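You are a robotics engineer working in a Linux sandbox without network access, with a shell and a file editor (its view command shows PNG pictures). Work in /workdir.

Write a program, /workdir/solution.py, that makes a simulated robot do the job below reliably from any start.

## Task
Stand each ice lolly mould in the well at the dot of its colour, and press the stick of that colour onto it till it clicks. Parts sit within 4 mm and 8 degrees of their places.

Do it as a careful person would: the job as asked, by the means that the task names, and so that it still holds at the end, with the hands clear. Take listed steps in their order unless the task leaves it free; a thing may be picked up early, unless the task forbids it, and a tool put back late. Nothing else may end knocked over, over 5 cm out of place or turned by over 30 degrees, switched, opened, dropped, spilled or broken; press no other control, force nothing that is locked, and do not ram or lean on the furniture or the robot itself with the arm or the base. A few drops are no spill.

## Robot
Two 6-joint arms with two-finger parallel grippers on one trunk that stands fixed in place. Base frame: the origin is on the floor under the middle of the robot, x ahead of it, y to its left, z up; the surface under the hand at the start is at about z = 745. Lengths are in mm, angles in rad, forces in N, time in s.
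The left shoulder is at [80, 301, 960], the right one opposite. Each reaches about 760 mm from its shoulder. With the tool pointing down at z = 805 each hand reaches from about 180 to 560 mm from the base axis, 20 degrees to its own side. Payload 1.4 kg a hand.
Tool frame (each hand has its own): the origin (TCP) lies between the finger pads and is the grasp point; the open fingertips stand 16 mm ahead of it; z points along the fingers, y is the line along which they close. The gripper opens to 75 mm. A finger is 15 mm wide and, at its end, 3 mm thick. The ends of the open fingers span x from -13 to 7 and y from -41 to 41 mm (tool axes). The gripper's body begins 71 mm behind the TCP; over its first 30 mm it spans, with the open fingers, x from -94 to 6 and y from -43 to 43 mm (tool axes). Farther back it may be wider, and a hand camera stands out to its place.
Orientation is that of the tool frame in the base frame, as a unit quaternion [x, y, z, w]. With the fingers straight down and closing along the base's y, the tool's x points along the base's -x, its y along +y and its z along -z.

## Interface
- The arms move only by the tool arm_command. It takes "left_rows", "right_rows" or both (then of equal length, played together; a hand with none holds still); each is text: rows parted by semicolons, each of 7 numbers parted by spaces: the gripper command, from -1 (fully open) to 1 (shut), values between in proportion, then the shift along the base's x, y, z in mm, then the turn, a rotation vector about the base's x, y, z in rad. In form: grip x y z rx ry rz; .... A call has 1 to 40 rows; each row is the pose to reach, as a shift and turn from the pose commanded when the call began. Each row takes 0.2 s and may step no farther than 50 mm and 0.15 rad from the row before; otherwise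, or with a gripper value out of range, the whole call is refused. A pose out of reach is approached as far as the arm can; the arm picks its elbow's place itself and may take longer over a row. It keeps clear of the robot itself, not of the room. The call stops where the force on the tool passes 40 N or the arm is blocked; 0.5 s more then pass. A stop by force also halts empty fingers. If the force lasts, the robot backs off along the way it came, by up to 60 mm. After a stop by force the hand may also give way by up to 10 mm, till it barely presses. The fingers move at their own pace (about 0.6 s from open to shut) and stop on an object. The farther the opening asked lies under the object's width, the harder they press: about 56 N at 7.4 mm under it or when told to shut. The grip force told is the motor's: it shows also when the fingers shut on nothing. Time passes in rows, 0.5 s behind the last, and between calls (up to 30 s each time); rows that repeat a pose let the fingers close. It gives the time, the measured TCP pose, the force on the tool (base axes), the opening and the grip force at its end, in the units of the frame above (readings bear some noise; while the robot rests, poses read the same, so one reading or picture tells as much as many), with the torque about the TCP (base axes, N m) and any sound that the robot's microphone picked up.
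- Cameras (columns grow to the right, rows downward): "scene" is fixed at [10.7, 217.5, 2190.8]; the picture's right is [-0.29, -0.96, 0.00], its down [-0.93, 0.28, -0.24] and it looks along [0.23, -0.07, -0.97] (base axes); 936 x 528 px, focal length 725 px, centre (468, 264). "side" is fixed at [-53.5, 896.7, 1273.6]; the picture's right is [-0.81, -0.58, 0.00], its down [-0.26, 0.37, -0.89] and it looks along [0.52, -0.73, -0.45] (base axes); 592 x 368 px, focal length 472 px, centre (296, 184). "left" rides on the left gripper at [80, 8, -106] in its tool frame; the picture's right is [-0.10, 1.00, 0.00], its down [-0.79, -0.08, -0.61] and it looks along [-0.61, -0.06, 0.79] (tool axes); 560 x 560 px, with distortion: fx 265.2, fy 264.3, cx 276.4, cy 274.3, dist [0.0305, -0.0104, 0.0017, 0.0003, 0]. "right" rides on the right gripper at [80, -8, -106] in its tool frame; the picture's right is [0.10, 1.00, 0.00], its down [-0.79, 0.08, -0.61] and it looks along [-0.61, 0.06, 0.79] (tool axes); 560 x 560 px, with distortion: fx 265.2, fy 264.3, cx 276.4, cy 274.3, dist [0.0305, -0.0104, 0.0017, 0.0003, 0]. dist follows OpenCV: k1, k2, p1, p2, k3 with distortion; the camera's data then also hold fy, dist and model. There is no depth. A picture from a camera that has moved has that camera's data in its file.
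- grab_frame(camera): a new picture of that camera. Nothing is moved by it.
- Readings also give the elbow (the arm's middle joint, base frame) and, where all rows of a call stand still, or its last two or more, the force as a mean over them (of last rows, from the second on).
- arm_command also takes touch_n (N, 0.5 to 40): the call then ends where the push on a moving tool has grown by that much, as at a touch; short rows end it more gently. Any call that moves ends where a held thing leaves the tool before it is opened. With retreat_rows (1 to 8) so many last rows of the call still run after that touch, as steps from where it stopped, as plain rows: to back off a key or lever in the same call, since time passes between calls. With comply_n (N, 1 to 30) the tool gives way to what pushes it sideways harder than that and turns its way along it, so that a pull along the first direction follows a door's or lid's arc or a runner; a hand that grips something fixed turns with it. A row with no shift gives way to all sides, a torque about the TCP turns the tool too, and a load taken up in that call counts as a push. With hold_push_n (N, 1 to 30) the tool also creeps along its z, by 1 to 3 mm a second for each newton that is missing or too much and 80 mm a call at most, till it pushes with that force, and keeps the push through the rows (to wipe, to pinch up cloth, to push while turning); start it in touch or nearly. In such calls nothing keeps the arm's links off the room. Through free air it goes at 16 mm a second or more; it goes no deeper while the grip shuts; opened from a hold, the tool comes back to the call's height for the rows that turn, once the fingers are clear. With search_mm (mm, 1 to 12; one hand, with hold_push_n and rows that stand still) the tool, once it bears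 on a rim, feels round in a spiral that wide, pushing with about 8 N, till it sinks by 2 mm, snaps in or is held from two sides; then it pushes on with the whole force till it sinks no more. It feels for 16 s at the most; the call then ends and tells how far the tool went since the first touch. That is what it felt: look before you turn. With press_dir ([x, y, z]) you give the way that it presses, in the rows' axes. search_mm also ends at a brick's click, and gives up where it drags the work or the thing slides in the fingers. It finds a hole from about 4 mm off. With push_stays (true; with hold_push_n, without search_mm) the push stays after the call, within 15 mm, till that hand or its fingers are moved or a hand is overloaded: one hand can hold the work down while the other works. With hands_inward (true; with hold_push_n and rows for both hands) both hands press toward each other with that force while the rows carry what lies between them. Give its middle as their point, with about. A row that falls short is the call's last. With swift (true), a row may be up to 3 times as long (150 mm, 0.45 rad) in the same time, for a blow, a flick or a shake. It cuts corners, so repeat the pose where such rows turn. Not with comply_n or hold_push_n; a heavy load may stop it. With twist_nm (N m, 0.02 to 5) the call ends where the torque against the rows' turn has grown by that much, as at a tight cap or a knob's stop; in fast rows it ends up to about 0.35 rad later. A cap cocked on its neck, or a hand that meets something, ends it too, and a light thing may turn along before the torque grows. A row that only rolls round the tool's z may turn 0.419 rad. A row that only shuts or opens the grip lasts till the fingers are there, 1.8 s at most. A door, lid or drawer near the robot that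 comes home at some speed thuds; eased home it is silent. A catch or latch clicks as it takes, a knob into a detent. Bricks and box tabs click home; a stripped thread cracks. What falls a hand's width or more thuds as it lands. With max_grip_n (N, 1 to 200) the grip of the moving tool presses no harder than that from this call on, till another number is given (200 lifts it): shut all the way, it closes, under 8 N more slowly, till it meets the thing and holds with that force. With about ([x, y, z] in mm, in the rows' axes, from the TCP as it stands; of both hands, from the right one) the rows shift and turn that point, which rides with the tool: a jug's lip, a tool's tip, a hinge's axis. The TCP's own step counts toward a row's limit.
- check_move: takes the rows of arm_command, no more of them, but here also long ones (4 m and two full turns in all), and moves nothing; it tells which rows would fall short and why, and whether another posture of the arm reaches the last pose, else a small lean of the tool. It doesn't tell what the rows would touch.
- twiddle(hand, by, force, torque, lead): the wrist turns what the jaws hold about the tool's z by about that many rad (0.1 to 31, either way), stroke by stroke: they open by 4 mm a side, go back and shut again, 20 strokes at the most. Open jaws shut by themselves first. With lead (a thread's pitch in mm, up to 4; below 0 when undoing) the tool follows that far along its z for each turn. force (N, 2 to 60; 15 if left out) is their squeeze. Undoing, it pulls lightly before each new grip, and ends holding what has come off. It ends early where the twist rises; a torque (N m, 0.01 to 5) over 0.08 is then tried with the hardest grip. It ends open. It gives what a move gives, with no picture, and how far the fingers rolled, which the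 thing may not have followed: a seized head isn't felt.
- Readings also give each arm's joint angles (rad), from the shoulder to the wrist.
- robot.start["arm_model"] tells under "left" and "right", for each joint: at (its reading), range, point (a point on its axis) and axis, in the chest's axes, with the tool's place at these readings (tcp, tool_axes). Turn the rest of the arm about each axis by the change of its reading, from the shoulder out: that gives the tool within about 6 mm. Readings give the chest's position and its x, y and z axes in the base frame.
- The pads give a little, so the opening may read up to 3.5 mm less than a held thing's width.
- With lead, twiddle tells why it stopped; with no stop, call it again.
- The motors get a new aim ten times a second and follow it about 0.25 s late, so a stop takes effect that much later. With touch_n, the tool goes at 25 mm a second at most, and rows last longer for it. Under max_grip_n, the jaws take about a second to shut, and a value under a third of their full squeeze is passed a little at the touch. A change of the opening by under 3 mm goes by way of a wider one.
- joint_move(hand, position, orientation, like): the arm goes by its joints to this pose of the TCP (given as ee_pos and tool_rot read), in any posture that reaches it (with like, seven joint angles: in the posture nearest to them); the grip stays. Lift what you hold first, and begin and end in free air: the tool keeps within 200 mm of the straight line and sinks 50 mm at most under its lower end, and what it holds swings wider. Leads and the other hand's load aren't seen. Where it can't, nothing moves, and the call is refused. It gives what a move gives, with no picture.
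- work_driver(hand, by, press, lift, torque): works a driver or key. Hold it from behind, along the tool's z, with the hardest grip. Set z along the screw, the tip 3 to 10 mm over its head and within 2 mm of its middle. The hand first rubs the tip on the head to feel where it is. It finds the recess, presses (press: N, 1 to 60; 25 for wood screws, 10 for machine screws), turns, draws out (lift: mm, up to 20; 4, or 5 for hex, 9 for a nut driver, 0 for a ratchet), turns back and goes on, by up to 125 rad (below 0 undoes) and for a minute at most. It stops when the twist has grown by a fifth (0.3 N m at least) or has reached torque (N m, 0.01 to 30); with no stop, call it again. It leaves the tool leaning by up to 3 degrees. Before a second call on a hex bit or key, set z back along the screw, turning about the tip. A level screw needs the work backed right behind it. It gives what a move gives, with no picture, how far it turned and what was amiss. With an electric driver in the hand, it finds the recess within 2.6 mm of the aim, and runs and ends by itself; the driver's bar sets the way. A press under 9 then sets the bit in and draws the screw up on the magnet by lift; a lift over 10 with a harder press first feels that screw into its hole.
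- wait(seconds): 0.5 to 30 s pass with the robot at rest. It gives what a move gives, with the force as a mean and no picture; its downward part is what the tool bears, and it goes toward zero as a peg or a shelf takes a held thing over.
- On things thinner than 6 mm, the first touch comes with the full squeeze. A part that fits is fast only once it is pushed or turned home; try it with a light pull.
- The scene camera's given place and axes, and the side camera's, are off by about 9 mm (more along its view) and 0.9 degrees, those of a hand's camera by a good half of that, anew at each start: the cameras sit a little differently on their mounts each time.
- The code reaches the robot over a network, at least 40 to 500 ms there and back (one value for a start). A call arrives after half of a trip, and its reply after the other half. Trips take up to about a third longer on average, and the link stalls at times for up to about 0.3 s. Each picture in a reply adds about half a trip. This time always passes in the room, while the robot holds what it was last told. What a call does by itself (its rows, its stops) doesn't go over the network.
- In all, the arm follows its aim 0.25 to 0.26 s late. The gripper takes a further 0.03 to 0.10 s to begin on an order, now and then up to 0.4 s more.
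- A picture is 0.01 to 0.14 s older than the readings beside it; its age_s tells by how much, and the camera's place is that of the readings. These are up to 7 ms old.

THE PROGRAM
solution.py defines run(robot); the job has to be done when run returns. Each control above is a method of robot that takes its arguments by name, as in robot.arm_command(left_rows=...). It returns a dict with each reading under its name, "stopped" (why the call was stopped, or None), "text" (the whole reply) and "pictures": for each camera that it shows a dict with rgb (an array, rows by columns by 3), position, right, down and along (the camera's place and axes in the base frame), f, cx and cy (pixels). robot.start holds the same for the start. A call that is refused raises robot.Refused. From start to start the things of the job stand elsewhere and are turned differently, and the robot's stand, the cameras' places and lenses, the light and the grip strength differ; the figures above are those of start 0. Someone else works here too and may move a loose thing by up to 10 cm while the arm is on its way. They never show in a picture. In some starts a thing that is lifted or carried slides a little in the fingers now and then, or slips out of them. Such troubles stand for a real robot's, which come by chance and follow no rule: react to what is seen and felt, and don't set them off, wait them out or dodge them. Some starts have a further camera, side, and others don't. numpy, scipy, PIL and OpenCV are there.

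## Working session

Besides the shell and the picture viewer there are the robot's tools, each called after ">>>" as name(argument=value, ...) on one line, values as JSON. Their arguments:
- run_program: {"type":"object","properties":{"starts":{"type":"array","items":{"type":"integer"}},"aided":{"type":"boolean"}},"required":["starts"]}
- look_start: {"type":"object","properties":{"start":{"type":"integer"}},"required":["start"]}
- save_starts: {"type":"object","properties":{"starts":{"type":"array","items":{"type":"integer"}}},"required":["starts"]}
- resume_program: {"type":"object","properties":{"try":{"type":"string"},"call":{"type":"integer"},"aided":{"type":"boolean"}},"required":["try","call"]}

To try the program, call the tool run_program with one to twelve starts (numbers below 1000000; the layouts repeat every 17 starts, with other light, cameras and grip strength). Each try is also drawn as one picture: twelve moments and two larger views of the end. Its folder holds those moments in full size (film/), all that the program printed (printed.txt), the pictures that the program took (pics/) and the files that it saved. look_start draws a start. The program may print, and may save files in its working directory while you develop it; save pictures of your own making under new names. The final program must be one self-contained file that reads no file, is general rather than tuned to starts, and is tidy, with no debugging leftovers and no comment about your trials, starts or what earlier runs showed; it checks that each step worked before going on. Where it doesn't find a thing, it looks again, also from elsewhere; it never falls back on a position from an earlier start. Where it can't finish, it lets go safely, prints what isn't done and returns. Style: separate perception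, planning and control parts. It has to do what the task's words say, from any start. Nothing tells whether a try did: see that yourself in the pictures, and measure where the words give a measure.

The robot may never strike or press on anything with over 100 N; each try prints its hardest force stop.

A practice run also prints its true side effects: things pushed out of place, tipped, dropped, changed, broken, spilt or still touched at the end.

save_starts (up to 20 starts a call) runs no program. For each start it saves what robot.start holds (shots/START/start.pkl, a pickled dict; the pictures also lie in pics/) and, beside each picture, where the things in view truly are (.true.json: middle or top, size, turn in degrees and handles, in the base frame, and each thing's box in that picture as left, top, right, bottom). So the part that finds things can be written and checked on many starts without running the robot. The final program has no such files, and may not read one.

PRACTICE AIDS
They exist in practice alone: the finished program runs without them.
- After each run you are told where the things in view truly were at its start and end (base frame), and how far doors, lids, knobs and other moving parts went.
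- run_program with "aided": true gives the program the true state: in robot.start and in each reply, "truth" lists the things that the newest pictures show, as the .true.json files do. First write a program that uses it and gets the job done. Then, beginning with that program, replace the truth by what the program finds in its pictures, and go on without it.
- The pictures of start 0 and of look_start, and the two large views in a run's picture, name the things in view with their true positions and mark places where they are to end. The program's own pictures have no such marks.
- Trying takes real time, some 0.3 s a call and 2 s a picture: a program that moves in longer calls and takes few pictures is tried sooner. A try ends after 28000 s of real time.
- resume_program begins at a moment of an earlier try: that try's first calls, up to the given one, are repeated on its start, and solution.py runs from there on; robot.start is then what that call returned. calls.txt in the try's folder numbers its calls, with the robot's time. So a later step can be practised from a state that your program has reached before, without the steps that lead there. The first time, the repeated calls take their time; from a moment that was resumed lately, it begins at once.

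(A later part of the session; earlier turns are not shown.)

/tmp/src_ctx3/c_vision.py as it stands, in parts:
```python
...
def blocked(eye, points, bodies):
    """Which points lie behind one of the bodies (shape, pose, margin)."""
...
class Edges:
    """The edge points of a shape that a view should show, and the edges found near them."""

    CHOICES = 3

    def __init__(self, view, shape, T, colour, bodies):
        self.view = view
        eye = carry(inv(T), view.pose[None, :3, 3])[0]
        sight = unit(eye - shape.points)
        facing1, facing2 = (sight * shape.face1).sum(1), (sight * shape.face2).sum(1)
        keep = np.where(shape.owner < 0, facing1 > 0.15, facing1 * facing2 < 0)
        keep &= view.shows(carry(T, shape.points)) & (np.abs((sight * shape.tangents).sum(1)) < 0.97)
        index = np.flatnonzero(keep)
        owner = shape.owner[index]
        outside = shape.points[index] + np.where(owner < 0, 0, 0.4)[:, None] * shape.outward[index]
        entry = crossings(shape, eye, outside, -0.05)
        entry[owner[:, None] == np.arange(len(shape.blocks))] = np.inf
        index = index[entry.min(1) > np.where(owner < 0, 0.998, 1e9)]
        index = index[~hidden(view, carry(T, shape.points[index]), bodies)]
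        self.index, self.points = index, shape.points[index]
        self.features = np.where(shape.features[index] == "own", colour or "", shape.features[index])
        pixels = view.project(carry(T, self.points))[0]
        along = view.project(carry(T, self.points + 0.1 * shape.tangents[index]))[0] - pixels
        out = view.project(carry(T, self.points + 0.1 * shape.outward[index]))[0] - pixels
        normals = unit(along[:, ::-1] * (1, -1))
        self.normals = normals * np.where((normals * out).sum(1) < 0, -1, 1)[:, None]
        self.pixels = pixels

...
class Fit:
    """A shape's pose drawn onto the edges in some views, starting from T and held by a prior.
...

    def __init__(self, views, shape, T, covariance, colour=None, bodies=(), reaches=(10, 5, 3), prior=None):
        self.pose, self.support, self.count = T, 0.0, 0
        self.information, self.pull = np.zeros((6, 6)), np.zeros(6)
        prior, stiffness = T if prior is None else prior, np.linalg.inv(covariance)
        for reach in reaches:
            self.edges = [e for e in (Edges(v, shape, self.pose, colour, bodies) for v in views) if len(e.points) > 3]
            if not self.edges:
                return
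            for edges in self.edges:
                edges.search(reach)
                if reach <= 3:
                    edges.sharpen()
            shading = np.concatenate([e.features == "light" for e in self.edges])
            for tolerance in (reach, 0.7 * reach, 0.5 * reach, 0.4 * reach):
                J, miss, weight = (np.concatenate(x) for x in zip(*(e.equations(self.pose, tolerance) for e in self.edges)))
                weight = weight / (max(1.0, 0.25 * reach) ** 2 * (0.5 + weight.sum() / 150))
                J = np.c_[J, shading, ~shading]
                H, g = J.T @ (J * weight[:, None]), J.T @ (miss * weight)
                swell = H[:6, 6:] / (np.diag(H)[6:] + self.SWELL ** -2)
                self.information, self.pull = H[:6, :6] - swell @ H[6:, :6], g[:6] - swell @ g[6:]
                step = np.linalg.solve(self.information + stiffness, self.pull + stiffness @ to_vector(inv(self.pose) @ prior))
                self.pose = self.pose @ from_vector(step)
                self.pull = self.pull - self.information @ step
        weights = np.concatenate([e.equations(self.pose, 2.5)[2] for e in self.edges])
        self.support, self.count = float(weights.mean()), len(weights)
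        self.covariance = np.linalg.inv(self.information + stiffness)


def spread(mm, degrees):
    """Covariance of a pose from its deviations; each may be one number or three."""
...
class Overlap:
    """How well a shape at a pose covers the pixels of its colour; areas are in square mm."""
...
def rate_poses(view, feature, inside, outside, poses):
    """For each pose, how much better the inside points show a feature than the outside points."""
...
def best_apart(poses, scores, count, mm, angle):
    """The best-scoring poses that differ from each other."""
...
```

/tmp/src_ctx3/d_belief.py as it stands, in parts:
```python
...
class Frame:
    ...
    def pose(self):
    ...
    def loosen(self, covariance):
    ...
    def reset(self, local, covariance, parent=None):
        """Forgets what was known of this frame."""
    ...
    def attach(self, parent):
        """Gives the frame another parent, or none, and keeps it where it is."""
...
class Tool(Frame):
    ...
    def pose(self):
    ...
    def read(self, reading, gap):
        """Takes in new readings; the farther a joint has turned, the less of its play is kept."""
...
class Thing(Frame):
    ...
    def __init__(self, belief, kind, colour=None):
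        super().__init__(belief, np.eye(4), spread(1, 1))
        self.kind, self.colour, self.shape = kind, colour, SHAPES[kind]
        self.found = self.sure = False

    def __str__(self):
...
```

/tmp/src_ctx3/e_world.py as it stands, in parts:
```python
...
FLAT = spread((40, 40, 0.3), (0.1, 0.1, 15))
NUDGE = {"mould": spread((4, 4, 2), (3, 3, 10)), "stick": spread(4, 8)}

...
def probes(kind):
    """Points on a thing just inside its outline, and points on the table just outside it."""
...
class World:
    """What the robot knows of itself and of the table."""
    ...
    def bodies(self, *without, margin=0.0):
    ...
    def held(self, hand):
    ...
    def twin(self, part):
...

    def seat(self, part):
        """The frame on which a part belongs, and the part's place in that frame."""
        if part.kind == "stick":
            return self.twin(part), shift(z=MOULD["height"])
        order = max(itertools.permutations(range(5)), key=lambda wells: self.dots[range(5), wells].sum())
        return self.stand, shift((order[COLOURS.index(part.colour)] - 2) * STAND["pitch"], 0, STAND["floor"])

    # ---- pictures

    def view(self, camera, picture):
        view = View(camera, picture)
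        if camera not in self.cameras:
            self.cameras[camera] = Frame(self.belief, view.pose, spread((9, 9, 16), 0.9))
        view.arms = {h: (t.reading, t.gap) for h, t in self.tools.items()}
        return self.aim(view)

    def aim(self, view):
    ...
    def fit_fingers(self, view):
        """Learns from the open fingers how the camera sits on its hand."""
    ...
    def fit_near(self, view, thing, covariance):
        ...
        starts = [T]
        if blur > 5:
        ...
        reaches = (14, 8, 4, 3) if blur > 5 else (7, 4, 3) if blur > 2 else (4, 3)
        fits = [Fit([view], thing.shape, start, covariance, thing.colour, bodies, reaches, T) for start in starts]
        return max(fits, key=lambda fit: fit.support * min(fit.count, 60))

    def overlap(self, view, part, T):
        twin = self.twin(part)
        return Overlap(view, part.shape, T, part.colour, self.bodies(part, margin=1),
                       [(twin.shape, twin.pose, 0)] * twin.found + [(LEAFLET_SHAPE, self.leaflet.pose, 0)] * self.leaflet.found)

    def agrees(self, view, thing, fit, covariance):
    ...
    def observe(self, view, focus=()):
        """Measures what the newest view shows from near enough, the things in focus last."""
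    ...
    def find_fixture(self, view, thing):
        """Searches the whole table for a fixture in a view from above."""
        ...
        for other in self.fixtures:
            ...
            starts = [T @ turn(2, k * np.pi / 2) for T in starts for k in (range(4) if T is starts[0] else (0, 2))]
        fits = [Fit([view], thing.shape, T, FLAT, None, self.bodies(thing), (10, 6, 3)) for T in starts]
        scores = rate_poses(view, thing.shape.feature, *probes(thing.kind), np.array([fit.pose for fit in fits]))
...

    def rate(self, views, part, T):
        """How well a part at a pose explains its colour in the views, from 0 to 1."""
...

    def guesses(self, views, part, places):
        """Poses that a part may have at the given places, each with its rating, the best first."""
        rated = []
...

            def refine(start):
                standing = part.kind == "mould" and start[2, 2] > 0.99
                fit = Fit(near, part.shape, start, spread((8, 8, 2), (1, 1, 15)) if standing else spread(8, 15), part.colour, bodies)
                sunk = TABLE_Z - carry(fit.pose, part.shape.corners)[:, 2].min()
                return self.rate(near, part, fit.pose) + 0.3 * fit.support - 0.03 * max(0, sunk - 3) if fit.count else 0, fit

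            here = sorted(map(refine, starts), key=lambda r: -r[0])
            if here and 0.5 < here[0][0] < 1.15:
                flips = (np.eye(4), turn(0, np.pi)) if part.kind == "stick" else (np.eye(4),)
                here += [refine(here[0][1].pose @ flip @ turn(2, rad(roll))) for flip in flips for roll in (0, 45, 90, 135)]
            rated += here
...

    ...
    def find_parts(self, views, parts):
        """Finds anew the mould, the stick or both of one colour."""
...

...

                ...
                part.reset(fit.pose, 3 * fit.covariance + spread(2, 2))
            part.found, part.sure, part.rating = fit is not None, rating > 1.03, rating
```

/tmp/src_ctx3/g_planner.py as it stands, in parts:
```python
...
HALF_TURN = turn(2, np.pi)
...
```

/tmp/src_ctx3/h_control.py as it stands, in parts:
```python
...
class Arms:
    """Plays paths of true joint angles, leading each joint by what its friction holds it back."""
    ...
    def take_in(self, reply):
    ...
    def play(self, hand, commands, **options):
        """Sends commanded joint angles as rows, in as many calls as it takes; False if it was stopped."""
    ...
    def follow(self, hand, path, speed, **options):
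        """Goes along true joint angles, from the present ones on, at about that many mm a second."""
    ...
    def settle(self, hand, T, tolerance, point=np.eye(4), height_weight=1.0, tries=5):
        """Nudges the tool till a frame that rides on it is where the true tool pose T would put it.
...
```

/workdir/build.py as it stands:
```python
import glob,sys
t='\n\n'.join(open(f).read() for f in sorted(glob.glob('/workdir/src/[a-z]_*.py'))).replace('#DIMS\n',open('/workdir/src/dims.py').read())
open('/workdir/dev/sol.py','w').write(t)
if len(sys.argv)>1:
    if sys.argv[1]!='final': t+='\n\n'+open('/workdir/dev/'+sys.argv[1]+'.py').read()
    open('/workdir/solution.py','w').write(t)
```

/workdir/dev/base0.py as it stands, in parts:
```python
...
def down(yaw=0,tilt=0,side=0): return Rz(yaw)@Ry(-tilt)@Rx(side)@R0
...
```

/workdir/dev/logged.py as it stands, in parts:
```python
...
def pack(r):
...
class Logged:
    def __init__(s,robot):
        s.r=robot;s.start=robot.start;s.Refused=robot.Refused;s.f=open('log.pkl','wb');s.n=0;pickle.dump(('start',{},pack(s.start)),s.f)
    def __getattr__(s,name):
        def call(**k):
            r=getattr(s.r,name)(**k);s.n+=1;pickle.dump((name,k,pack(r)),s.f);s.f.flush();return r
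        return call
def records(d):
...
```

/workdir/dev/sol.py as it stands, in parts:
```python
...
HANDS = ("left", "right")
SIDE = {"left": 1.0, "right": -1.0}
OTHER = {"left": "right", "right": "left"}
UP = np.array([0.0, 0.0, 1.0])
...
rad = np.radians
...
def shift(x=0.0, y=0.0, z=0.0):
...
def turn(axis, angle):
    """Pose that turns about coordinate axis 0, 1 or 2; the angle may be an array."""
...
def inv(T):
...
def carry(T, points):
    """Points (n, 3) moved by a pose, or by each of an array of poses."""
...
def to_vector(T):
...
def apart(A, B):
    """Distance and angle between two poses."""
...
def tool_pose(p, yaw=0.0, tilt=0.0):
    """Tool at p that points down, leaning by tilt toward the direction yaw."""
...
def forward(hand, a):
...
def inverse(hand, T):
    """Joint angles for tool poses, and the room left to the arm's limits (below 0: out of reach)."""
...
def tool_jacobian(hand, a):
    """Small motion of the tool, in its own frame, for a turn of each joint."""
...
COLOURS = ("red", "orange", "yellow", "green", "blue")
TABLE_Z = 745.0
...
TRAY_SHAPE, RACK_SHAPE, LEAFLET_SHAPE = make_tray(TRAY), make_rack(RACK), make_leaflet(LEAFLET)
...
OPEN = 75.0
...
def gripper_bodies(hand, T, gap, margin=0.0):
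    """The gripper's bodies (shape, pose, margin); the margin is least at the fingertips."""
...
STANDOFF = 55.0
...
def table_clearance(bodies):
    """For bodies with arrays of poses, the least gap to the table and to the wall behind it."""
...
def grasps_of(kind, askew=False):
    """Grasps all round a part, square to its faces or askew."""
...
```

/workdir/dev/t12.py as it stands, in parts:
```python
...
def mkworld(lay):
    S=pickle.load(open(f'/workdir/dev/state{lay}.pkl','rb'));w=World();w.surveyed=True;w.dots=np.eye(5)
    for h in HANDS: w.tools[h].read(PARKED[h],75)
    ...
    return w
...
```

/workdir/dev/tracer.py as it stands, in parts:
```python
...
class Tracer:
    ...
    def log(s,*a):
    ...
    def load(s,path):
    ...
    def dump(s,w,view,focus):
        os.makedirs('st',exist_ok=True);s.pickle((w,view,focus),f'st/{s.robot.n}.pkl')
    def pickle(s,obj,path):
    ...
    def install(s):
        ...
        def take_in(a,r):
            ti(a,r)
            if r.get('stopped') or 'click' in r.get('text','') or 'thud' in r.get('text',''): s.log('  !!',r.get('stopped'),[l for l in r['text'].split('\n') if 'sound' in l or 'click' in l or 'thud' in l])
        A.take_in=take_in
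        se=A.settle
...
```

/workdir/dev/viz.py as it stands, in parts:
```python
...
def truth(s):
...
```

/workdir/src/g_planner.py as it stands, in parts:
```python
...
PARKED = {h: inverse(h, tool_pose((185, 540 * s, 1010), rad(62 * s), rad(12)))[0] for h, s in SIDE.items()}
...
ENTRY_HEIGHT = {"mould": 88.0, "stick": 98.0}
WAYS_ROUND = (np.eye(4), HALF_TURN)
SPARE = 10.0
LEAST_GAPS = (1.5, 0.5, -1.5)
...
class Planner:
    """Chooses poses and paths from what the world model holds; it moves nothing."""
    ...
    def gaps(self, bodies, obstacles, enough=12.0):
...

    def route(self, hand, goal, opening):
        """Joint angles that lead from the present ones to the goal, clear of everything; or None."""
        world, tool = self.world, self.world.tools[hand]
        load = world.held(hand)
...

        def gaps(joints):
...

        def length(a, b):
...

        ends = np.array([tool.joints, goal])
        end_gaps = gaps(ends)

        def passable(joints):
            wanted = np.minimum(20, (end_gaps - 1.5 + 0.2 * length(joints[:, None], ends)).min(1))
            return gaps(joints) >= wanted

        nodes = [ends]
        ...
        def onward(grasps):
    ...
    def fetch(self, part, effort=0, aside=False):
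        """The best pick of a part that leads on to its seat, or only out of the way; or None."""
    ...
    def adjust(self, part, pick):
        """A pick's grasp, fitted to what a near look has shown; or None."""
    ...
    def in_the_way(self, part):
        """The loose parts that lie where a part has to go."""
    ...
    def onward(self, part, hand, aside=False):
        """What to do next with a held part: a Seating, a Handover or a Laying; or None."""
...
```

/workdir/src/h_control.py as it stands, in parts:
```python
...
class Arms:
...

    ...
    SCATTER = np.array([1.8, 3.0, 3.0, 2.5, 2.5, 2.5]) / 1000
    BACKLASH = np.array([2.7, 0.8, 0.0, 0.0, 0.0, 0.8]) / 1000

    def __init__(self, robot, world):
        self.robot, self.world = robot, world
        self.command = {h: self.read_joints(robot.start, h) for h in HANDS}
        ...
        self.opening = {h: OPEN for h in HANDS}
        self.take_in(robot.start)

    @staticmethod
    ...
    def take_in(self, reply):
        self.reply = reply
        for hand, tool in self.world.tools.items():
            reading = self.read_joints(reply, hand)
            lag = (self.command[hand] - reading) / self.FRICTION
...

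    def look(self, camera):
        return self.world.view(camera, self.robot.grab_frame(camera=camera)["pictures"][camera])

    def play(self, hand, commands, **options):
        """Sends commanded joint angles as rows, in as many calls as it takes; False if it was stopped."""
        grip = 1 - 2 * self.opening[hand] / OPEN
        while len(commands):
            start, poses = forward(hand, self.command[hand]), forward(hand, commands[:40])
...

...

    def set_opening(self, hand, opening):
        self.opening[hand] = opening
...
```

```bash
cd /workdir
cat > /tmp/e1.py <<'E'
def sub(p,*pairs):
    p='/workdir/src/'+p;s=open(p).read()
    for a,b in zip(pairs[::2],pairs[1::2]):
        assert s.count(a)==1,(s.count(a),a)
        s=s.replace(a,b)
    open(p,'w').write(s)
E
cp /tmp/e1.py dev/ed.py; cat > /tmp/x.py <<'E'
import sys;sys.path.insert(0,'/workdir/dev')
from ed import sub
sub('c_vision.py',
'''    """The edge points of a shape that a view should show, and the edges found near them."""
''','''    """The edge points of a shape that a view should show, and the edges found near them.

    Bodies may hide the shape, and its outline doesn't show against a twin of its own colour.
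    """
''',
"    def __init__(self, view, shape, T, colour, bodies):\n        self.view = view","    def __init__(self, view, shape, T, colour, bodies, twins=()):\n        self.view = view",
'''        self.index, self.points = index, shape.points[index]
''','''        beyond = carry(T, eye + 3 * (shape.points[index] - eye))
        index = index[(shape.owner[index] < 0) | ~blocked(view.pose[:3, 3], beyond, twins)]
        self.points = shape.points[index]
''',
"colour=None, bodies=(), reaches=(10, 5, 3), prior=None):","colour=None, bodies=(), twins=(), reaches=(10, 5, 3), prior=None):",
"Edges(v, shape, self.pose, colour, bodies) for","Edges(v, shape, self.pose, colour, bodies, twins) for")
sub('e_world.py',
'''    def seat(self, part):
''','''    def twins(self, thing, margin):
        return [(t.shape, t.pose, margin) for t in self.parts if t.found and t.colour == thing.colour and t is not thing]

    def seat(self, part):
''',
'''    # ---- pictures
''','''    def off_seat(self, part):
        """How far a part is from its seat: sideways, upward, and by what angle, whichever way round it is."""
        frame, local = self.seat(part)
        relative = inv(frame.pose @ local) @ part.pose
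        centre = carry(relative, part.shape.centre[None])[0] - part.shape.centre
        return np.hypot(*centre[:2]), centre[2], min(apart(way, relative)[1] for way in WAYS_ROUND)

    def entered(self, part):
        """Whether a part stands in its seat, if not yet all the way down."""
        sideways, upward, angle = self.off_seat(part)
        return part.found and self.seat(part)[0].found and sideways < 7 and -8 < upward < ENTERED[part.kind] and angle < 0.35

    # ---- pictures
''',
'''NUDGE = {''','''ENTERED = {"mould": 18.0, "stick": 30.0}
WAYS_ROUND = (np.eye(4), turn(2, np.pi))
NUDGE = {''',
"thing.colour, bodies, reaches, T) for","thing.colour, bodies, self.twins(thing, 1), reaches, T) for",
'''        twin = self.twin(part)
        return Overlap(view, part.shape, T, part.colour, self.bodies(part, margin=1),
                       [(twin.shape, twin.pose, 0)] * twin.found + [(LEAFLET_SHAPE, self.leaflet.pose, 0)] * self.leaflet.found)
''','''        alike = self.twins(part, 0) + [(LEAFLET_SHAPE, self.leaflet.pose, 0)] * self.leaflet.found
        return Overlap(view, part.shape, T, part.colour, self.bodies(part, margin=1), alike)
''',
"self.bodies(thing), (10, 6, 3)) for","self.bodies(thing), reaches=(10, 6, 3)) for",
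'''    def guesses(self, views, part, places):
''','''    def rated_fit(self, views, part, start):
        """A part's pose fitted from a rough start, with a rating that is above 1 for a good fit."""
        standing = part.kind == "mould" and start[2, 2] > 0.99 and part.parent not in self.tools.values()
        covariance = spread((8, 8, 2), (1, 1, 15)) if standing else spread(8, 15)
        fit = Fit(views, part.shape, start, covariance, part.colour, self.bodies(part, margin=1), self.twins(part, 1))
        sunk = TABLE_Z - carry(fit.pose, part.shape.corners)[:, 2].min()
        return self.rate(views, part, fit.pose) + 0.3 * fit.support - 0.03 * max(0, sunk - 3) if fit.count else 0, fit

    def guesses(self, views, part, places):
''',
'''
            def refine(start):
                standing = part.kind == "mould" and start[2, 2] > 0.99
                fit = Fit(near, part.shape, start, spread((8, 8, 2), (1, 1, 15)) if standing else spread(8, 15), part.colour, bodies)
                sunk = TABLE_Z - carry(fit.pose, part.shape.corners)[:, 2].min()
                return self.rate(near, part, fit.pose) + 0.3 * fit.support - 0.03 * max(0, sunk - 3) if fit.count else 0, fit

            here = sorted(map(refine, starts), key=lambda r: -r[0])
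''','''            frame, local = self.seat(part)
            if frame.found and np.linalg.norm((frame.pose @ local)[:2, 3] - place[:2]) < 90:
                starts += [frame.pose @ local @ shift(z=z) for z in (0, 14)]
            here = sorted((self.rated_fit(near, part, start) for start in starts), key=lambda r: -r[0])
''',
"here += [refine(here[0][1].pose @ flip @ turn(2, rad(roll))) for flip","here += [self.rated_fit(near, part, here[0][1].pose @ flip @ turn(2, rad(roll))) for flip",
'''            part.found, part.sure, part.rating = fit is not None, rating > 1.03, rating''','''            part.found, part.sure, part.rating = fit is not None, rating > 1.03, rating

    def find_held(self, views, part, holds):
        """Finds anew how a part sits in its hand, starting from the best of some tool poses in the part's frame."""
        tool = part.parent
        poses = tool.pose @ inv(holds)
        scores = sum(rate_poses(view, part.colour, *probes(part.kind), poses) for view in views)
        rating, fit = max((self.rated_fit(views, part, T) for T in [part.pose] + best_apart(poses, scores, 12, 6, 0.3)), key=lambda r: r[0])
        part.sure, part.rating = rating > 0.98, rating
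        if rating > 0.7:
            part.reset(inv(tool.pose) @ fit.pose, 3 * fit.covariance + spread(1, 1), tool)
        return part.sure''')
sub('g_planner.py',"WAYS_ROUND = (np.eye(4), HALF_TURN)\n","")
sub('h_control.py',
'''    def __init__(self, robot, world):
''','''    STIFFNESS = np.array([80.0, 80.0, 80.0, 10.0, 10.0, 10.0]) * 1000

    def __init__(self, robot, world):
''',
'''    BACKLASH = np.array([2.7, 0.8, 0.0, 0.0, 0.0, 0.8]) / 1000

''','''    BACKLASH = np.array([2.7, 0.8, 0.0, 0.0, 0.0, 0.8]) / 1000
''',
'''        self.take_in(robot.start)
''','''        self.sounds = []
        self.take_in(robot.start)
''',
'''        self.reply = reply
''','''        self.reply = reply
        self.sounds += [reply["heard"]] if reply.get("heard") else []
''',
'''    def look(self, camera):
''','''    def force(self, hand):
        return np.array(self.reply[f"{hand}_ft_force"])

    def look(self, camera):
''',
'''        grip = 1 - 2 * self.opening[hand] / OPEN
''','''        grip, before = 1 - 2 * self.opening[hand] / OPEN, np.vstack([self.command[hand], commands[:-1]])
        mm, angle = apart(forward(hand, before), forward(hand, commands))
        commands = np.vstack([np.linspace(a, b, n + 2)[1:] for a, b, n in zip(before, commands, np.maximum(mm / 44, angle / 0.13).astype(int))])
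''',
'''    def set_opening(''','''    def push(self, hand, T, force, rows=5):
        """Commands the true tool pose T, and beyond it by as much as the joints give under that force."""
        joints = inverse(hand, T)[0]
        give = tool_jacobian(hand, joints)[:3].T @ (T[:3, :3].T @ force) / self.STIFFNESS
        return self.play(hand, np.linspace(self.command[hand], joints - self.world.tools[hand].offsets + give, rows + 1)[1:])

    def relax(self, hand):
        """Takes the push off whatever the tool touches."""
        return self.play(hand, np.linspace(self.command[hand], self.world.tools[hand].reading, 5)[1:])

    def set_opening(''')
E
python3 /tmp/x.py
cat > src/i_skills.py <<'E'
# ======================================================================================
# Control: skills, each of which checks by sight and touch that it worked
# ======================================================================================

# Tool poses from which a hand's camera looks over the table: place, then yaw, tilt and roll in degrees.
SURVEY = {"left": (((400, 480, 950), 20, 10, 20), ((450, 330, 930), -20, 20, 10), ((380, 180, 940), 0, 15, -35), ((420, 40, 940), -35, 25, -15)),
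          "right": (((400, -350, 950), 10, 10, 0), ((470, -200, 930), 40, 25, -10), ((350, -80, 940), 0, 20, 20), ((400, 50, 950), 35, 25, 0))}
# Steps of pressing a stick: height over its seat, and force.
PRESSING = ((17, 0), (11, 2), (5, 4), (0, 5), (0, 8), (0, 11), (0, 14), (0, 18), (0, 23))
FAST, SLOW, CREEP = 170.0, 50.0, 30.0


class Trouble(Exception):
    """A step did not go as planned."""


class Moving:
    """Moves of the arms."""

    def __init__(self, robot):
        self.world = World()
        self.planner = Planner(self.world)
        self.arms = Arms(robot, self.world)

    def moved(self, hand, completed):
        """Checks a move: a held part has to be in the fingers still, and nothing may have stopped the arm."""
        for part in self.world.held(hand):
            if self.world.tools[hand].gap < part.width - 3.2:
                part.attach(None)
                part.found = part.sure = False
                raise Trouble(f"the {part} slipped out of the fingers")
        if not completed:
            raise Trouble(f"the {hand} arm was stopped: {self.arms.reply['stopped']}")

    def travel(self, hand, goal):
        """Goes through free air to some joint angles; the other arm makes way if need be."""
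        tool = self.world.tools[hand]
        if np.abs(tool.joints - goal).max() < 0.03:
            return
        for attempt in range(4):
            way = self.planner.route(hand, goal, max(tool.gap, self.arms.opening[hand]), high=attempt < 2)
            if way is not None:
                return self.moved(hand, self.arms.follow(hand, way, FAST))
            if attempt == 0 and goal is not PARKED[hand]:
                self.park(OTHER[hand])
        raise Trouble(f"the {hand} arm has no free way")

    def go(self, hand, T):
        self.travel(hand, inverse(hand, T)[0])

    def park(self, hand):
        self.travel(hand, PARKED[hand])

    def glide(self, hand, *poses, speed=SLOW):
        self.moved(hand, self.arms.glide(hand, poses, speed))

    def open(self, hand, opening=OPEN):
        if abs(self.arms.opening[hand] - opening) > 1:
            self.arms.set_opening(hand, min(opening, OPEN))

    def withdraw(self, hand, opening, distance=STANDOFF):
        """Opens the fingers that far and draws them straight back."""
        if np.linalg.norm(self.arms.force(hand)) > 4:
            self.arms.relax(hand)
        self.open(hand, opening)
        self.arms.glide(hand, [self.world.tools[hand].pose @ shift(z=-distance)], SLOW)


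class Looking(Moving):
    """Taking pictures, and going where they show what is needed."""

    def __init__(self, robot):
        super().__init__(robot)
        self.fixed_cameras = [camera for camera in ("scene", "side") if camera in robot.start["pictures"]]
        for hand in HANDS:
            self.world.fit_fingers(self.world.view(hand, robot.start["pictures"][hand]))

    def look(self, camera, *focus):
        """Takes a picture and measures what it shows; gives the view and what was seen of each thing."""
        view = self.arms.look(camera)
        if camera in HANDS and self.world.tools[camera].gap > OPEN - 1.5:
            self.world.fit_fingers(view)
        return view, self.world.observe(view, focus)

    def sight(self, hand, thing, *others, needed=True):
        """Measures things with a hand's camera. None may be gone, and the first has to be seen if it is needed."""
        seen = self.look(hand, *others, thing)[1]
        if needed and not seen.get(thing):
            thing.sure = False
        for one in (thing, *others):
            if not one.sure:
                raise Trouble(f"the {one} isn't seen where it was expected")
        return seen

    def overview(self):
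        """Looks from above with both arms out of the way, and finds the fixtures that aren't where they were."""
        world = self.world
        for hand in HANDS:
            self.park(hand)
        view = self.look("scene")[0] if world.surveyed else self.arms.look("scene")
        for fixture in (world.tray, world.leaflet, world.stand, world.rack):
            if not fixture.sure:
                world.find_fixture(view, fixture)
        return [view] + [self.look(camera)[0] for camera in self.fixed_cameras[1:]]

    def sweep(self):
        """Looks over the whole table with the cameras of the free hands."""
        views = []
        for hand in (h for h in HANDS if not self.world.held(h)):
            self.open(hand)
            for place, *angles in SURVEY[hand]:
                yaw, tilt, roll = rad(angles)
                self.go(hand, tool_pose(place, yaw, tilt) @ turn(2, roll))
                views.append(self.look(hand)[0])
            self.park(hand)
        return views

    def survey(self):
        world = self.world
        views = self.overview() + self.sweep()
        for colour in COLOURS:
            world.find_parts([world.aim(view) for view in views], [world.moulds[colour], world.sticks[colour]])
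        world.surveyed = True

    def near_look(self, thing, views):
        """Takes a picture of a thing from near by and from another side than the given views."""
        vantage = self.planner.vantage(thing, [view.pose[:3, 3] for view in views if view.camera in HANDS])
        if vantage is None:
            raise Trouble(f"there is no near look at the {thing}")
        self.travel(*vantage)
        self.open(vantage[0])
        return self.look(vantage[0], thing)

    def search(self, part):
        """Finds a part anew: from above, then from near by, and all over the table if need be."""
        world, swept = self.world, False
        parts = [p for p in (part, world.twin(part)) if p is part or not p.sure and p.parent not in world.tools.values()]
        views = self.overview()
        for count in range(5):
            world.find_parts([world.aim(view) for view in views], parts)
            if part.sure and count > 1 or swept and not part.found:
                break
            if part.found:
                views.append(self.near_look(part, views)[0])
            else:
                views, swept = views + self.sweep(), True
        part.sure = part.found
        if not part.found:
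            raise Trouble(f"the {part} isn't found")

    def examine(self, part, hand):
        """Finds anew how a held part sits in the fingers, with the other hand's camera too if need be."""
        world = self.world
        grasps = grasps_of(part.kind)
        holds = grasps["held"][np.abs(grasps["width"] - world.tools[hand].gap - 1) < 4]
        views = [self.arms.look(hand)]
        if not world.find_held(views, part, holds):
            self.go(hand, tool_pose((370, 40 * SIDE[hand], 900), -0.9 * SIDE[hand], 0.7))
            views = [self.look(hand)[0]]
            for _ in range(2):
                views.append(self.near_look(part, views)[0])
                if world.find_held([world.aim(view) for view in views], part, holds):
                    break
        part.sure = True


class Skills(Looking):
    """Handling the parts."""

    def close_in(self, part, hand, grasp, careful):
        """From the standoff, brings the fingers round a part under the eye of their camera."""
        tool = self.world.tools[hand]
        self.open(hand, grasp["opening"])
        self.glide(hand, part.pose @ grasp["pose"] @ shift(z=-26))
        self.sight(hand, part, needed=False)
        if careful:
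            self.arms.settle(hand, part.pose @ grasp["pose"] @ shift(z=-22), 1.5, tries=3)
        self.glide(hand, part.pose @ grasp["pose"] @ shift(z=-14), part.pose @ grasp["pose"], speed=CREEP)
        if careful:
            self.sight(hand, part, needed=False)
        if apart(tool.pose, part.pose @ grasp["pose"])[0] > 7 or self.arms.settle(hand, part.pose @ grasp["pose"], 1.8, tries=4) > 5:
            raise Trouble(f"the fingers don't get round the {part}")

    def take(self, part, hand, grasp):
        """Shuts the fingers, which draw the part to their middle and turn it square to them."""
        tool = self.world.tools[hand]
        self.arms.set_opening(hand, 0)
        if not min(grasp["width"] - 2.8, 4) < tool.gap + 0.2 < grasp["opening"] - 4:
            raise Trouble(f"the fingers have missed the {part}")
        off = pose(p=(inv(part.pose @ grasp["pose"]) @ tool.pose)[:3, 3] * (1, 0, 1))
        askew = to_vector(grasp["held"] @ inv(grasp["pose"]))
        part.reset(inv(grasp["held"] @ off), spread(1.5, 3) + 0.6 * np.outer(askew, askew), tool)
        part.width, part.home = tool.gap + 1.5, False

    def let_go(self, part, hand, parent=None, spare=SPARE):
        part.attach(parent)
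        part.loosen(spread(1.5, 3))
        self.withdraw(hand, self.world.tools[hand].gap + 1.5 + spare)

    def pick(self, part, plan):
        """Takes a part and lifts it, unless it already stands in its seat."""
        world, hand, tool = self.world, plan.hand, self.world.tools[plan.hand]
        standoff = part.pose @ plan.grasp["pose"] @ shift(z=-STANDOFF)
        self.arms.opening[hand] = plan.grasp["opening"]
        self.go(hand, standoff)
        self.sight(hand, part)
        grasp = self.planner.adjust(part, plan)
        if grasp is None:
            raise Trouble(f"the {part} lies otherwise than planned for")
        entered, careful = world.entered(part), plan.cost > 2.5
        self.planner.failures.append(part.pose @ grasp["pose"])
        try:
            self.close_in(part, hand, grasp, careful)
            self.take(part, hand, grasp)
            if entered and part.kind == "stick":
                return
            if careful and not self.look(hand, part)[1][part]:
                world.find_held([self.arms.look(hand)], part, np.array([grasp["pose"], grasp["held"]]))
            lift = self.planner.lift(part, hand, tool.pose, part.local, tool.gap, 2.5 - plan.least)
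            if lift is None:
                raise Trouble(f"the {part} can't be drawn out")
            self.glide(hand, *lift[0], speed=CREEP if lift[1] > 0.8 else SLOW)
        except Trouble:
            part.attach(None)
            part.sure = False
            self.withdraw(hand, grasp["opening"])
            raise
        self.planner.failures.pop()
        part.sure = bool(self.look(hand, part)[1][part])

    def hand_over(self, part, hand, move):
        taker, giver = OTHER[hand], self.world.tools[hand]
        self.go(hand, move.meeting @ inv(part.local))
        self.arms.opening[taker] = move.grasp["opening"]
        self.go(taker, part.pose @ move.grasp["pose"] @ shift(z=-STANDOFF))
        try:
            self.sight(taker, part)
            self.close_in(part, taker, move.grasp, False)
            self.take(part, taker, move.grasp)
        except Trouble:
            self.withdraw(taker, move.grasp["opening"])
            raise
        self.withdraw(hand, giver.gap + 15)
        self.park(hand)
        self.moved(taker, True)
        part.sure = bool(self.look(taker, part)[1][part])

    def lay(self, part, hand, move):
        """Puts a held part down on a free spot."""
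        self.go(hand, shift(z=50) @ move.place @ inv(part.local))
        self.sight(hand, part, needed=False)
        self.glide(hand, move.place @ inv(part.local))
        self.let_go(part, hand, spare=16)
        part.sure = bool(self.look(hand, part)[1][part])

    def seat(self, part, hand, way):
        """Carries a part over its seat, and sets it there."""
        frame, local = self.world.seat(part)

        def over(height):
            return shift(z=height) @ frame.pose @ local @ way @ inv(part.local)

        if not self.world.entered(part):
            self.go(hand, over(ENTRY_HEIGHT[part.kind]))
            self.sight(hand, frame, part)
        (self.stand_in_well if part.kind == "mould" else self.press_on)(part, hand, over)

    def stand_in_well(self, mould, hand, over):
        stand = self.world.stand
        self.glide(hand, over(37))
        self.sight(hand, mould, stand, needed=False)
        self.arms.settle(hand, over(33), 1.2, mould.local, 0.3)
        self.glide(hand, over(16), over(-3), speed=CREEP)
        if self.world.off_seat(mould)[1] > 6:
            self.glide(hand, over(50))
            raise Trouble(f"the {mould} doesn't go into its well")
        self.let_go(mould, hand, stand)
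        self.check(mould, hand)

    def press_on(self, stick, hand, over):
        world, mould, tool = self.world, self.world.twin(stick), self.world.tools[hand]
        if not world.entered(stick):
            self.glide(hand, over(66))
            self.sight(hand, mould, stick, needed=False)
            self.glide(hand, over(56), over(26))
            self.arms.settle(hand, over(23), 1.2, stick.local, 0.3, 3)
        heard, aim = len(self.arms.sounds), np.zeros(3)
        for height, force in PRESSING:
            if height < world.off_seat(stick)[1] or force > 4:
                self.moved(hand, self.arms.push(hand, pose(p=aim) @ over(height), -force * UP))
                aim += 0.5 * (over(height) - tool.pose)[:3, 3] * (1, 1, 0)
            if "snap" in str(self.arms.sounds[heard:]):
                stick.clicked = True
                break
        self.let_go(stick, hand, mould)
        self.check(stick, hand)

    def check(self, part, hand):
        """Looks whether a part that was let go sits on its seat."""
        self.world.suppose_seated(part)
        if not self.look(hand, self.world.seat(part)[0], part)[1][part]:
            self.near_look(part, [])
        part.home = self.world.is_home(part)
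        if not part.home:
            part.attach(None)
            raise Trouble(f"the {part} doesn't sit right")
E
cat > src/j_job.py <<'E'
# ======================================================================================
# The job
# ======================================================================================


class Job:
    """First the moulds, then the sticks; after any trouble it looks again and plans anew."""

    PATIENCE = 9

    def __init__(self, robot):
        self.robot, self.skills = robot, Skills(robot)
        self.world, self.planner = self.skills.world, self.skills.planner
        self.tries = {part: 0 for part in self.world.parts}
        self.part, self.aside = None, False

    def pending(self):
        """The parts to work on next, those tried least first."""
        world = self.world
        waiting = [p for p in world.parts if not p.home and self.tries[p] < self.PATIENCE]
        moulds = [p for p in waiting if p.kind == "mould"]
        return sorted(moulds or [p for p in waiting if world.twin(p).home], key=lambda p: self.tries[p] // 2)

    def choose(self, parts):
        """The next part to pick, its pick, and whether it only goes out of the way."""
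        for effort in range(len(LEAST_GAPS)):
            options = []
            for part in parts:
                blockers = self.planner.in_the_way(part)
                target, aside = (blockers[0], True) if blockers else (part, False)
                if not target.sure:
                    return target, None, aside
                pick = self.planner.fetch(target, effort, aside)
                if pick:
                    options.append((target, pick, aside))
                    if pick.cost < 9:
                        break
            if options:
                return min(options, key=lambda option: option[1].cost)
        return parts[0], None, False

    def carry_on(self, part, hand):
        """The next step with a part that is in a hand."""
        skills = self.skills
        if not part.sure:
            return skills.examine(part, hand)
        move = self.planner.onward(part, hand, self.aside or self.tries[part] >= self.PATIENCE)
        if isinstance(move, Seating):
            skills.seat(part, hand, move.way)
        elif isinstance(move, Handover):
            skills.hand_over(part, hand, move)
        elif isinstance(move, Laying):
            self.tries[part] += 1
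            skills.lay(part, hand, move)
        else:
            skills.let_go(part, hand)

    def step(self):
        """Does the next thing; False when nothing is left to do."""
        world, skills = self.world, self.skills
        if not world.surveyed:
            skills.survey()
            return True
        if not all(fixture.sure for fixture in world.fixtures):
            skills.overview()
            for fixture in world.fixtures:
                fixture.sure = fixture.found
        for part in world.parts:
            if part.home and not part.sure:
                self.part = part
                skills.near_look(part, [])
                part.home = world.is_home(part)
        for hand in HANDS:
            for self.part in world.held(hand):
                self.carry_on(self.part, hand)
                return True
        parts = self.pending()
        if not parts:
            return False
        self.part, pick, self.aside = self.choose(parts)
        if pick:
            skills.pick(self.part, pick)
        else:
            self.tries[self.part] += 1
            skills.search(self.part)
        return True

    def run(self):
        for _ in range(160):
            try:
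                if not self.step():
                    break
            except (Trouble, self.robot.Refused) as trouble:
                print(f"Trouble: {trouble}")
                if self.part:
                    self.tries[self.part] += 1
        for hand in HANDS:
            self.skills.park(hand)
        undone = [str(part) for part in self.world.parts if not part.home]
        print("Not done: " + ", ".join(undone) if undone else "All five moulds stand in their wells, with their sticks clicked on.")


def run(robot):
    Job(robot).run()
E
cat > /tmp/x.py <<'E'
import sys;sys.path.insert(0,'/workdir/dev')
from ed import sub
sub('d_belief.py','''        self.found = self.sure = False
''','''        self.found = self.sure = self.home = self.clicked = False
        self.width = 0.0
''')
sub('e_world.py','''    # ---- pictures
''','''    def suppose_seated(self, part):
        """Lets a part that was let go in its seat have sunk all the way."""
        local = self.seat(part)[1]
        way = min(WAYS_ROUND, key=lambda w: apart(local @ w, part.local)[1])
        if part.kind == "mould" or part.clicked:
            part.reset(local @ way, spread((1, 1, 1), 2.5) if part.kind == "mould" else spread(0.5, 1), part.parent)
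        else:
            part.loosen(spread((0, 0, 5), 0))

    def is_home(self, part):
        sideways, upward, angle = self.off_seat(part)
        return part.sure and sideways < 4 and abs(upward) < 4 and angle < rad(8) and (part.kind == "mould" or part.clicked)

    # ---- pictures
''')
sub('g_planner.py','''    def route(self, hand, goal, opening):
        """Joint angles that lead from the present ones to the goal, clear of everything; or None."""
''','''    def route(self, hand, goal, opening, high):
        """Joint angles that lead from the present ones to the goal, clear of everything; or None.

        A high route also keeps over the height of the loose things, which may have been moved.
        """
''','''        ends = np.array([tool.joints, goal])
        end_gaps = gaps(ends)
''','''        def heights(joints):
            T = forward(hand, joints)
            return table_clearance(gripper_bodies(hand, T, opening) + [(part.shape, T @ part.local, 0) for part in load])

        ends = np.array([tool.joints, goal])
        end_gaps, end_heights = gaps(ends), heights(ends)
''','''            wanted = np.minimum(20, (end_gaps - 1.5 + 0.2 * length(joints[:, None], ends)).min(1))
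            return gaps(joints) >= wanted
''','''            away = length(joints[:, None], ends)
            clear = gaps(joints) >= np.minimum(20, (end_gaps - 1.5 + 0.2 * away).min(1))
            return clear & (heights(joints) >= high * np.minimum(88, (end_heights - 4 + 0.25 * away).min(1)))
''')
E
python3 /tmp/x.py; cat > dev/w_job.py <<'E'
import sys
sys.path.insert(0,'/workdir/dev')
import tracer
def run(robot):
    tracer.drive(globals(),robot)
E
cat >> dev/tracer.py <<'E'

def drive(G,robot,prepare=None):
    """runs the job with tracing; /workdir/dev/resume (path of a checkpoint, one per line, popped) resumes"""
    import traceback,json
    ck=None
    if robot.start.get('time_s',0)>0:
        t=robot.start['time_s']
        for f in sorted(glob.glob('/workdir/runs/*/cks.txt'),reverse=True):
            for l in open(f):
                n,ts,x=l.split()
                if ck is None and abs(float(ts)-t)<.01 and abs(float(x)-robot.start['left_ee_pos'][0]-robot.start['right_ee_pos'][0])<.3: ck=(os.path.dirname(f)+f'/ck{n}.pkl',int(n))
        assert ck,'no checkpoint'
    tr=Tracer(G,robot,ck[1] if ck else 0);tr.install();J=G['Job'];S=G['Skills'];P=G['Planner']
    job=tr.load(ck[0]) if ck else J(tr.robot);tr.sk=job.skills;w=job.world
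    if ck: tr.log('resumed',ck)
    elif prepare: prepare(job,tr)
    def true(part):
        for t in tr.robot.truth.values():
            if part.colour and part.colour in t['name'] and part.kind in t['name']: return f"true {t['centre']} tilt {t['tilt']}"
        return ''
    def d(g):
        q=g['genes'];return 'h%d ah%.0f mis%.0f/%.0f sp%.0f c%.1f'%(g['hold'],q[7],np.degrees(q[8]),np.degrees(q[9]),g['opening']-g['width'],g['cost'])
    def wrap(C,name,before=None,after=None):
        f=getattr(C,name)
        def g(o,*a,**k):
            if before: tr.log(before(*a,**k))
            r=f(o,*a,**k)
            if after: tr.log(after(r,*a,**k))
            return r
        setattr(C,name,g)
    def cen(p): return G['carry'](p.pose,np.array([[0,0,-9. if p.kind=='stick' else 36]]))[0].round(0)
    def tilt(T): return np.degrees(np.arccos(np.clip(T[2,2],-1,1)))
    wrap(S,'pick',lambda p,pl:f'PICK {p} {pl.hand} {d(pl.grasp)} total {pl.cost:.1f} least {pl.least} tooltilt {180-tilt(p.pose@pl.grasp["pose"]):.0f} at {cen(p)} tilt {tilt(p.pose):.0f} {true(p)}')
    wrap(P,'adjust',None,lambda g,p,pl:'  adjusted '+(d(g) if g is not None else 'None'))
    wrap(S,'take',None,lambda r,p,h,g:f'  took gap {w.tools[h].gap} of {g["width"]} F {job.skills.arms.force(h)}')
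    wrap(S,'hand_over',lambda p,h,m:f'HANDOVER {p} from {h} {d(m.grasp)} cost {m.cost:.1f}')
    wrap(S,'lay',lambda p,h,m:f'LAY {p} at {m.place[:3,3]}')
    wrap(S,'seat',lambda p,h,way:f'SEAT {p} {h} tooltilt {np.degrees(np.arccos(-np.linalg.inv(p.local)[2,2])):.0f}')
    wrap(S,'check',None,lambda r,p,h:f'  HOME {p} {np.array(w.off_seat(p))*(1,1,57)} {true(p)}')
    wrap(S,'search',lambda p:f'SEARCH {p}',lambda r,p:f'  found {p} {p.rating:.2f} at {cen(p)} tilt {tilt(p.pose):.0f} {true(p)}')
    wrap(S,'examine',lambda p,h:f'EXAMINE {p}',lambda r,p,h:f'  examined {p.rating:.2f}')
    wrap(G['World'],'find_held',None,lambda r,v,p,h:f'  find_held {p.rating:.2f}')
    wrap(S,'survey',None,lambda r:'SURVEY '+' '.join(f'{p.colour[0]}{p.kind[0]}{getattr(p,"rating",0):.2f}' for p in w.parts)+str([str(f) for f in w.fixtures if not f.sure]))
    wrap(G['Arms'],'push',None,lambda r,h,T,f,**k:f'   push {-f[2]:.0f} F {job.skills.arms.force(h)} off {np.array(w.off_seat(w.held(h)[0]))*(1,1,57) if w.held(h) else 0}')
    st=J.step
    def step(j):
        tr.pickle(j,f'ck{tr.robot.n}.pkl');r=j.skills.arms.reply
        if tr.robot.last: r=tr.robot.last;open('cks.txt','a').write(f"{tr.robot.n} {r['time_s']} {r['left_ee_pos'][0]+r['right_ee_pos'][0]:.1f}\n")
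        if os.path.exists('/workdir/dev/stop') or os.path.exists('stop'): return False
        try: return st(j)
        except G['Trouble'] as e: tr.log('TROUBLE',e);raise
        except robot.Refused as e: tr.log('REFUSED',e);raise
    J.step=step
    try: job.run()
    except Exception: tr.log(traceback.format_exc());raise
    tr.log('END cpu',time.process_time(),[str(p) for p in w.parts if not p.home])
E
python3 - <<'E'
p='/workdir/dev/logged.py';s=open(p).read()
s=s.replace("s.n=0;pickle.dump(('start'","s.n=0;s.truth={t['name']:t for t in robot.start.get('truth') or []};s.last=None;pickle.dump(('start'")
s=s.replace("s.n+=1;pickle.dump((name,k,pack(r)),s.f);s.f.flush();return r","s.n+=1;pickle.dump((name,k,pack(r)),s.f);s.f.flush();s.truth.update({t['name']:t for t in r.get('truth') or []});s.last=r;return r")
open(p,'w').write(s)
p='/workdir/dev/tracer.py';s=open(p).read()
s=s.replace("if r.get('stopped') or 'click' in r.get('text','') or 'thud' in r.get('text',''): s.log('  !!',r.get('stopped'),[l for l in r['text'].split('\\n') if 'sound' in l or 'click' in l or 'thud' in l])","if r.get('stopped') or r.get('heard'): s.log('  !!',r.get('stopped'),r.get('heard'))")
open(p,'w').write(s)
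E
cd dev; python3 - <<'E'
from logged import *
for n,(name,k,r) in enumerate(records('011')):
    if n==47: print(r.keys(), r.get('truth'))
E
du -sh ../runs/011_start0/*; df -h /workdir | tail -1
```

```text
dict_keys(['stopped', 'text', 'taken', 'truth', 'pictures']) [{'name': 'white lolly stand', 'centre': [525.0, 227.0, 763.0], 'size': [248.0, 84.0, 36.0], 'yaw': -82.0, 'tilt': 0, 'foot_top_z': [745.0, 781.0]}, {'name': 'red lolly mould', 'centre': [561.0, 514.0, 785.0], 'size': [27.0, 41.0, 72.0], 'yaw': -86.0, 'tilt': 0, 'foot_top_z': [749.0, 821.0]}, {'name': 'orange lolly mould', 'centre': [518.0, 272.0, 791.0], 'size': [27.0, 41.0, 72.0], 'yaw': 100.0, 'tilt': 0, 'foot_top_z': [755.0, 827.0]}, {'name': 'yellow lolly mould', 'centre': [561.0, 456.0, 785.0], 'size': [27.0, 41.0, 72.0], 'yaw': -88.0, 'tilt': 0, 'foot_top_z': [749.0, 821.0]}, {'name': 'green lolly mould', 'centre': [379.0, 318.0, 781.0], 'size': [27.0, 41.0, 72.0], 'yaw': -61.0, 'tilt': 0, 'foot_top_z': [745.0, 817.0]}, {'name': 'blue lolly mould', 'centre': [337.0, 403.0, 781.0], 'size': [27.0, 41.0, 72.0], 'yaw': 46.0, 'tilt': 0, 'foot_top_z': [745.0, 817.0]}, {'name': 'red lolly stick', 'centre': [436.0, 26.0, 766.0], 'size': [29.0, 43.0, 91.0], 'yaw': -74.0, 'tilt': 106, 'foot_top_z': [739.0, 792.0]}, {'name': 'orange lolly stick', 'centre': [568.0, -48.0, 802.0], 'size': [29.0, 43.0, 91.0], 'yaw': -90.0, 'tilt': 0, 'foot_top_z': [757.0, 848.0]}, {'name': 'yellow lolly stick', 'centre': [429.0, -72.0, 773.0], 'size': [29.0, 43.0, 91.0], 'yaw': 84.0, 'tilt': 109, 'foot_top_z': [735.0, 812.0]}, {'name': 'green lolly stick', 'centre': [336.0, -22.0, 762.0], 'size': [29.0, 43.0, 91.0], 'yaw': 79.0, 'tilt': 106, 'foot_top_z': [735.0, 789.0]}, {'name': 'blue lolly stick', 'centre': [568.0, 2.0, 802.0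], 'size': [29.0, 43.0, 91.0], 'yaw': -90.0, 'tilt': 0, 'foot_top_z': [757.0, 848.0]}, {'name': 'teal tray', 'centre': [511.0, 485.0, 751.0], 'size': [190.0, 220.0, 12.0], 'yaw': -90.0, 'tilt': 0, 'foot_top_z': [745.0, 757.0]}, {'name': 'ice lolly leaflet', 'centre': [747.0, 212.0, 878.0], 'size': [420.0, 193.0, 265.0], 'yaw': -89.0, 'tilt': 0, 'foot_top_z': [745.0, 1010.0]}, {'name': 'grey tray', 'centre': [518.0, -22.0, 775.0], 'size': [190.0, 220.0, 60.0], 'yaw': -90.0, 'tilt': 0, 'foot_top_z': [745.0, 805.0]}]
4.0K	../runs/011_start0/calls.txt
336K	../runs/011_start0/ck22.pkl
336K	../runs/011_start0/ck30.pkl
336K	../runs/011_start0/ck51.pkl
336K	../runs/011_start0/ck59.pkl
336K	../runs/011_start0/ck75.pkl
3.2M	../runs/011_start0/film
1.4M	../runs/011_start0/film.png
15M	../runs/011_start0/log.pkl
2.2M	../runs/011_start0/ov
14M	../runs/011_start0/pics
4.0K	../runs/011_start0/printed.txt
96K	../runs/011_start0/solution.py
92M	../runs/011_start0/st
8.0K	../runs/011_start0/trace.txt
/dev/vda        252G  2.4G   79G   3% /
```

```bash
cd /workdir; python3 - <<'E'
p='/workdir/dev/tracer.py';s=open(p).read()
a=s.index("    if robot.start.get('time_s',0)>0:");b=s.index("    tr=Tracer(G,robot,ck[1]")
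s=s[:a]+'''    if robot.start.get('time_s',1)>0:
        L=open('/workdir/dev/resume').read().split();open('/workdir/dev/resume','w').write(' '.join(L[1:]))
        run,n=L[0].split(':');ck=(glob.glob(f'/workdir/runs/{run}*')[0]+f'/ck{n}.pkl',int(n))
'''+s[b:]
a=s.index("        if tr.robot.last:");b=s.index("        if os.path.exists('/workdir/dev/stop')")
s=s[:a]+"        tr.log('-- step')\n"+s[b:]
s=s.replace("os.makedirs('st',exist_ok=True);s.pickle((w,view,focus),f'st/{s.robot.n}.pkl')","""os.makedirs('st',exist_ok=True);v=object.__new__(type(view));v.__dict__={k:x for k,x in view.__dict__.items() if k not in('smooth','hsv','wood','masked')};v.maps={}
        s.pickle((w,v,focus),f'st/{s.robot.n}.pkl')""")
s+='''
def layout(robot):
    T={t['name']:t for t in robot.start['truth']};best=[]
    for k in range(17):
        S=pickle.load(open(f'/workdir/dev/state{k}.pkl','rb'))
        best.append(sum(np.linalg.norm(S[n.replace(' lolly','')][:2,3]-t['centre'][:2]) for n,t in T.items() if 'lolly m' in n or 'lolly sti' in n))
    return int(np.argmin(best))
def only(job,tr):
    cs=eval(open('/workdir/dev/only').read()).get(layout(tr.robot),'roygb')
    for p in job.world.parts:
        if p.colour[0] not in cs: job.tries[p]=job.PATIENCE
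'''
open(p,'w').write(s)
E
cat > dev/w_only.py <<'E'
import sys
sys.path.insert(0,'/workdir/dev')
import tracer
def run(robot):
    tracer.drive(globals(),robot,tracer.only)
E
sed -i 's/move = self.planner.onward(part, hand, self.aside or self.tries\[part\] >= self.PATIENCE)/move = self.planner.onward(part, hand, self.aside or self.tries[part] >= self.PATIENCE)/' src/j_job.py
echo "{0:'g',1:'r',7:'b',6:'b'}" > dev/only; python3 build.py w_only; python3 -m pyflakes solution.py 2>&1 | head; python3 -c "
import sys;sys.path.insert(0,'dev');import sol"; cat > tr.sh <<'E'
#!/bin/bash
# tr.sh RUN [from-call] : condensed trace
for d in /workdir/runs/$1*; do echo "== $d"; awk -v n=${2:-0} '{c=substr($1,2)+0; if(c>=n || $1 !~ /^\[/) print}' $d/trace.txt | grep -v -e '-- step' | grep -E "${3:-.}" | sed 's/| lost: \[\]//' | cut -c1-${4:-190}; done
E
chmod +x tr.sh
```

```text
python3.13: No module named pyflakes
```

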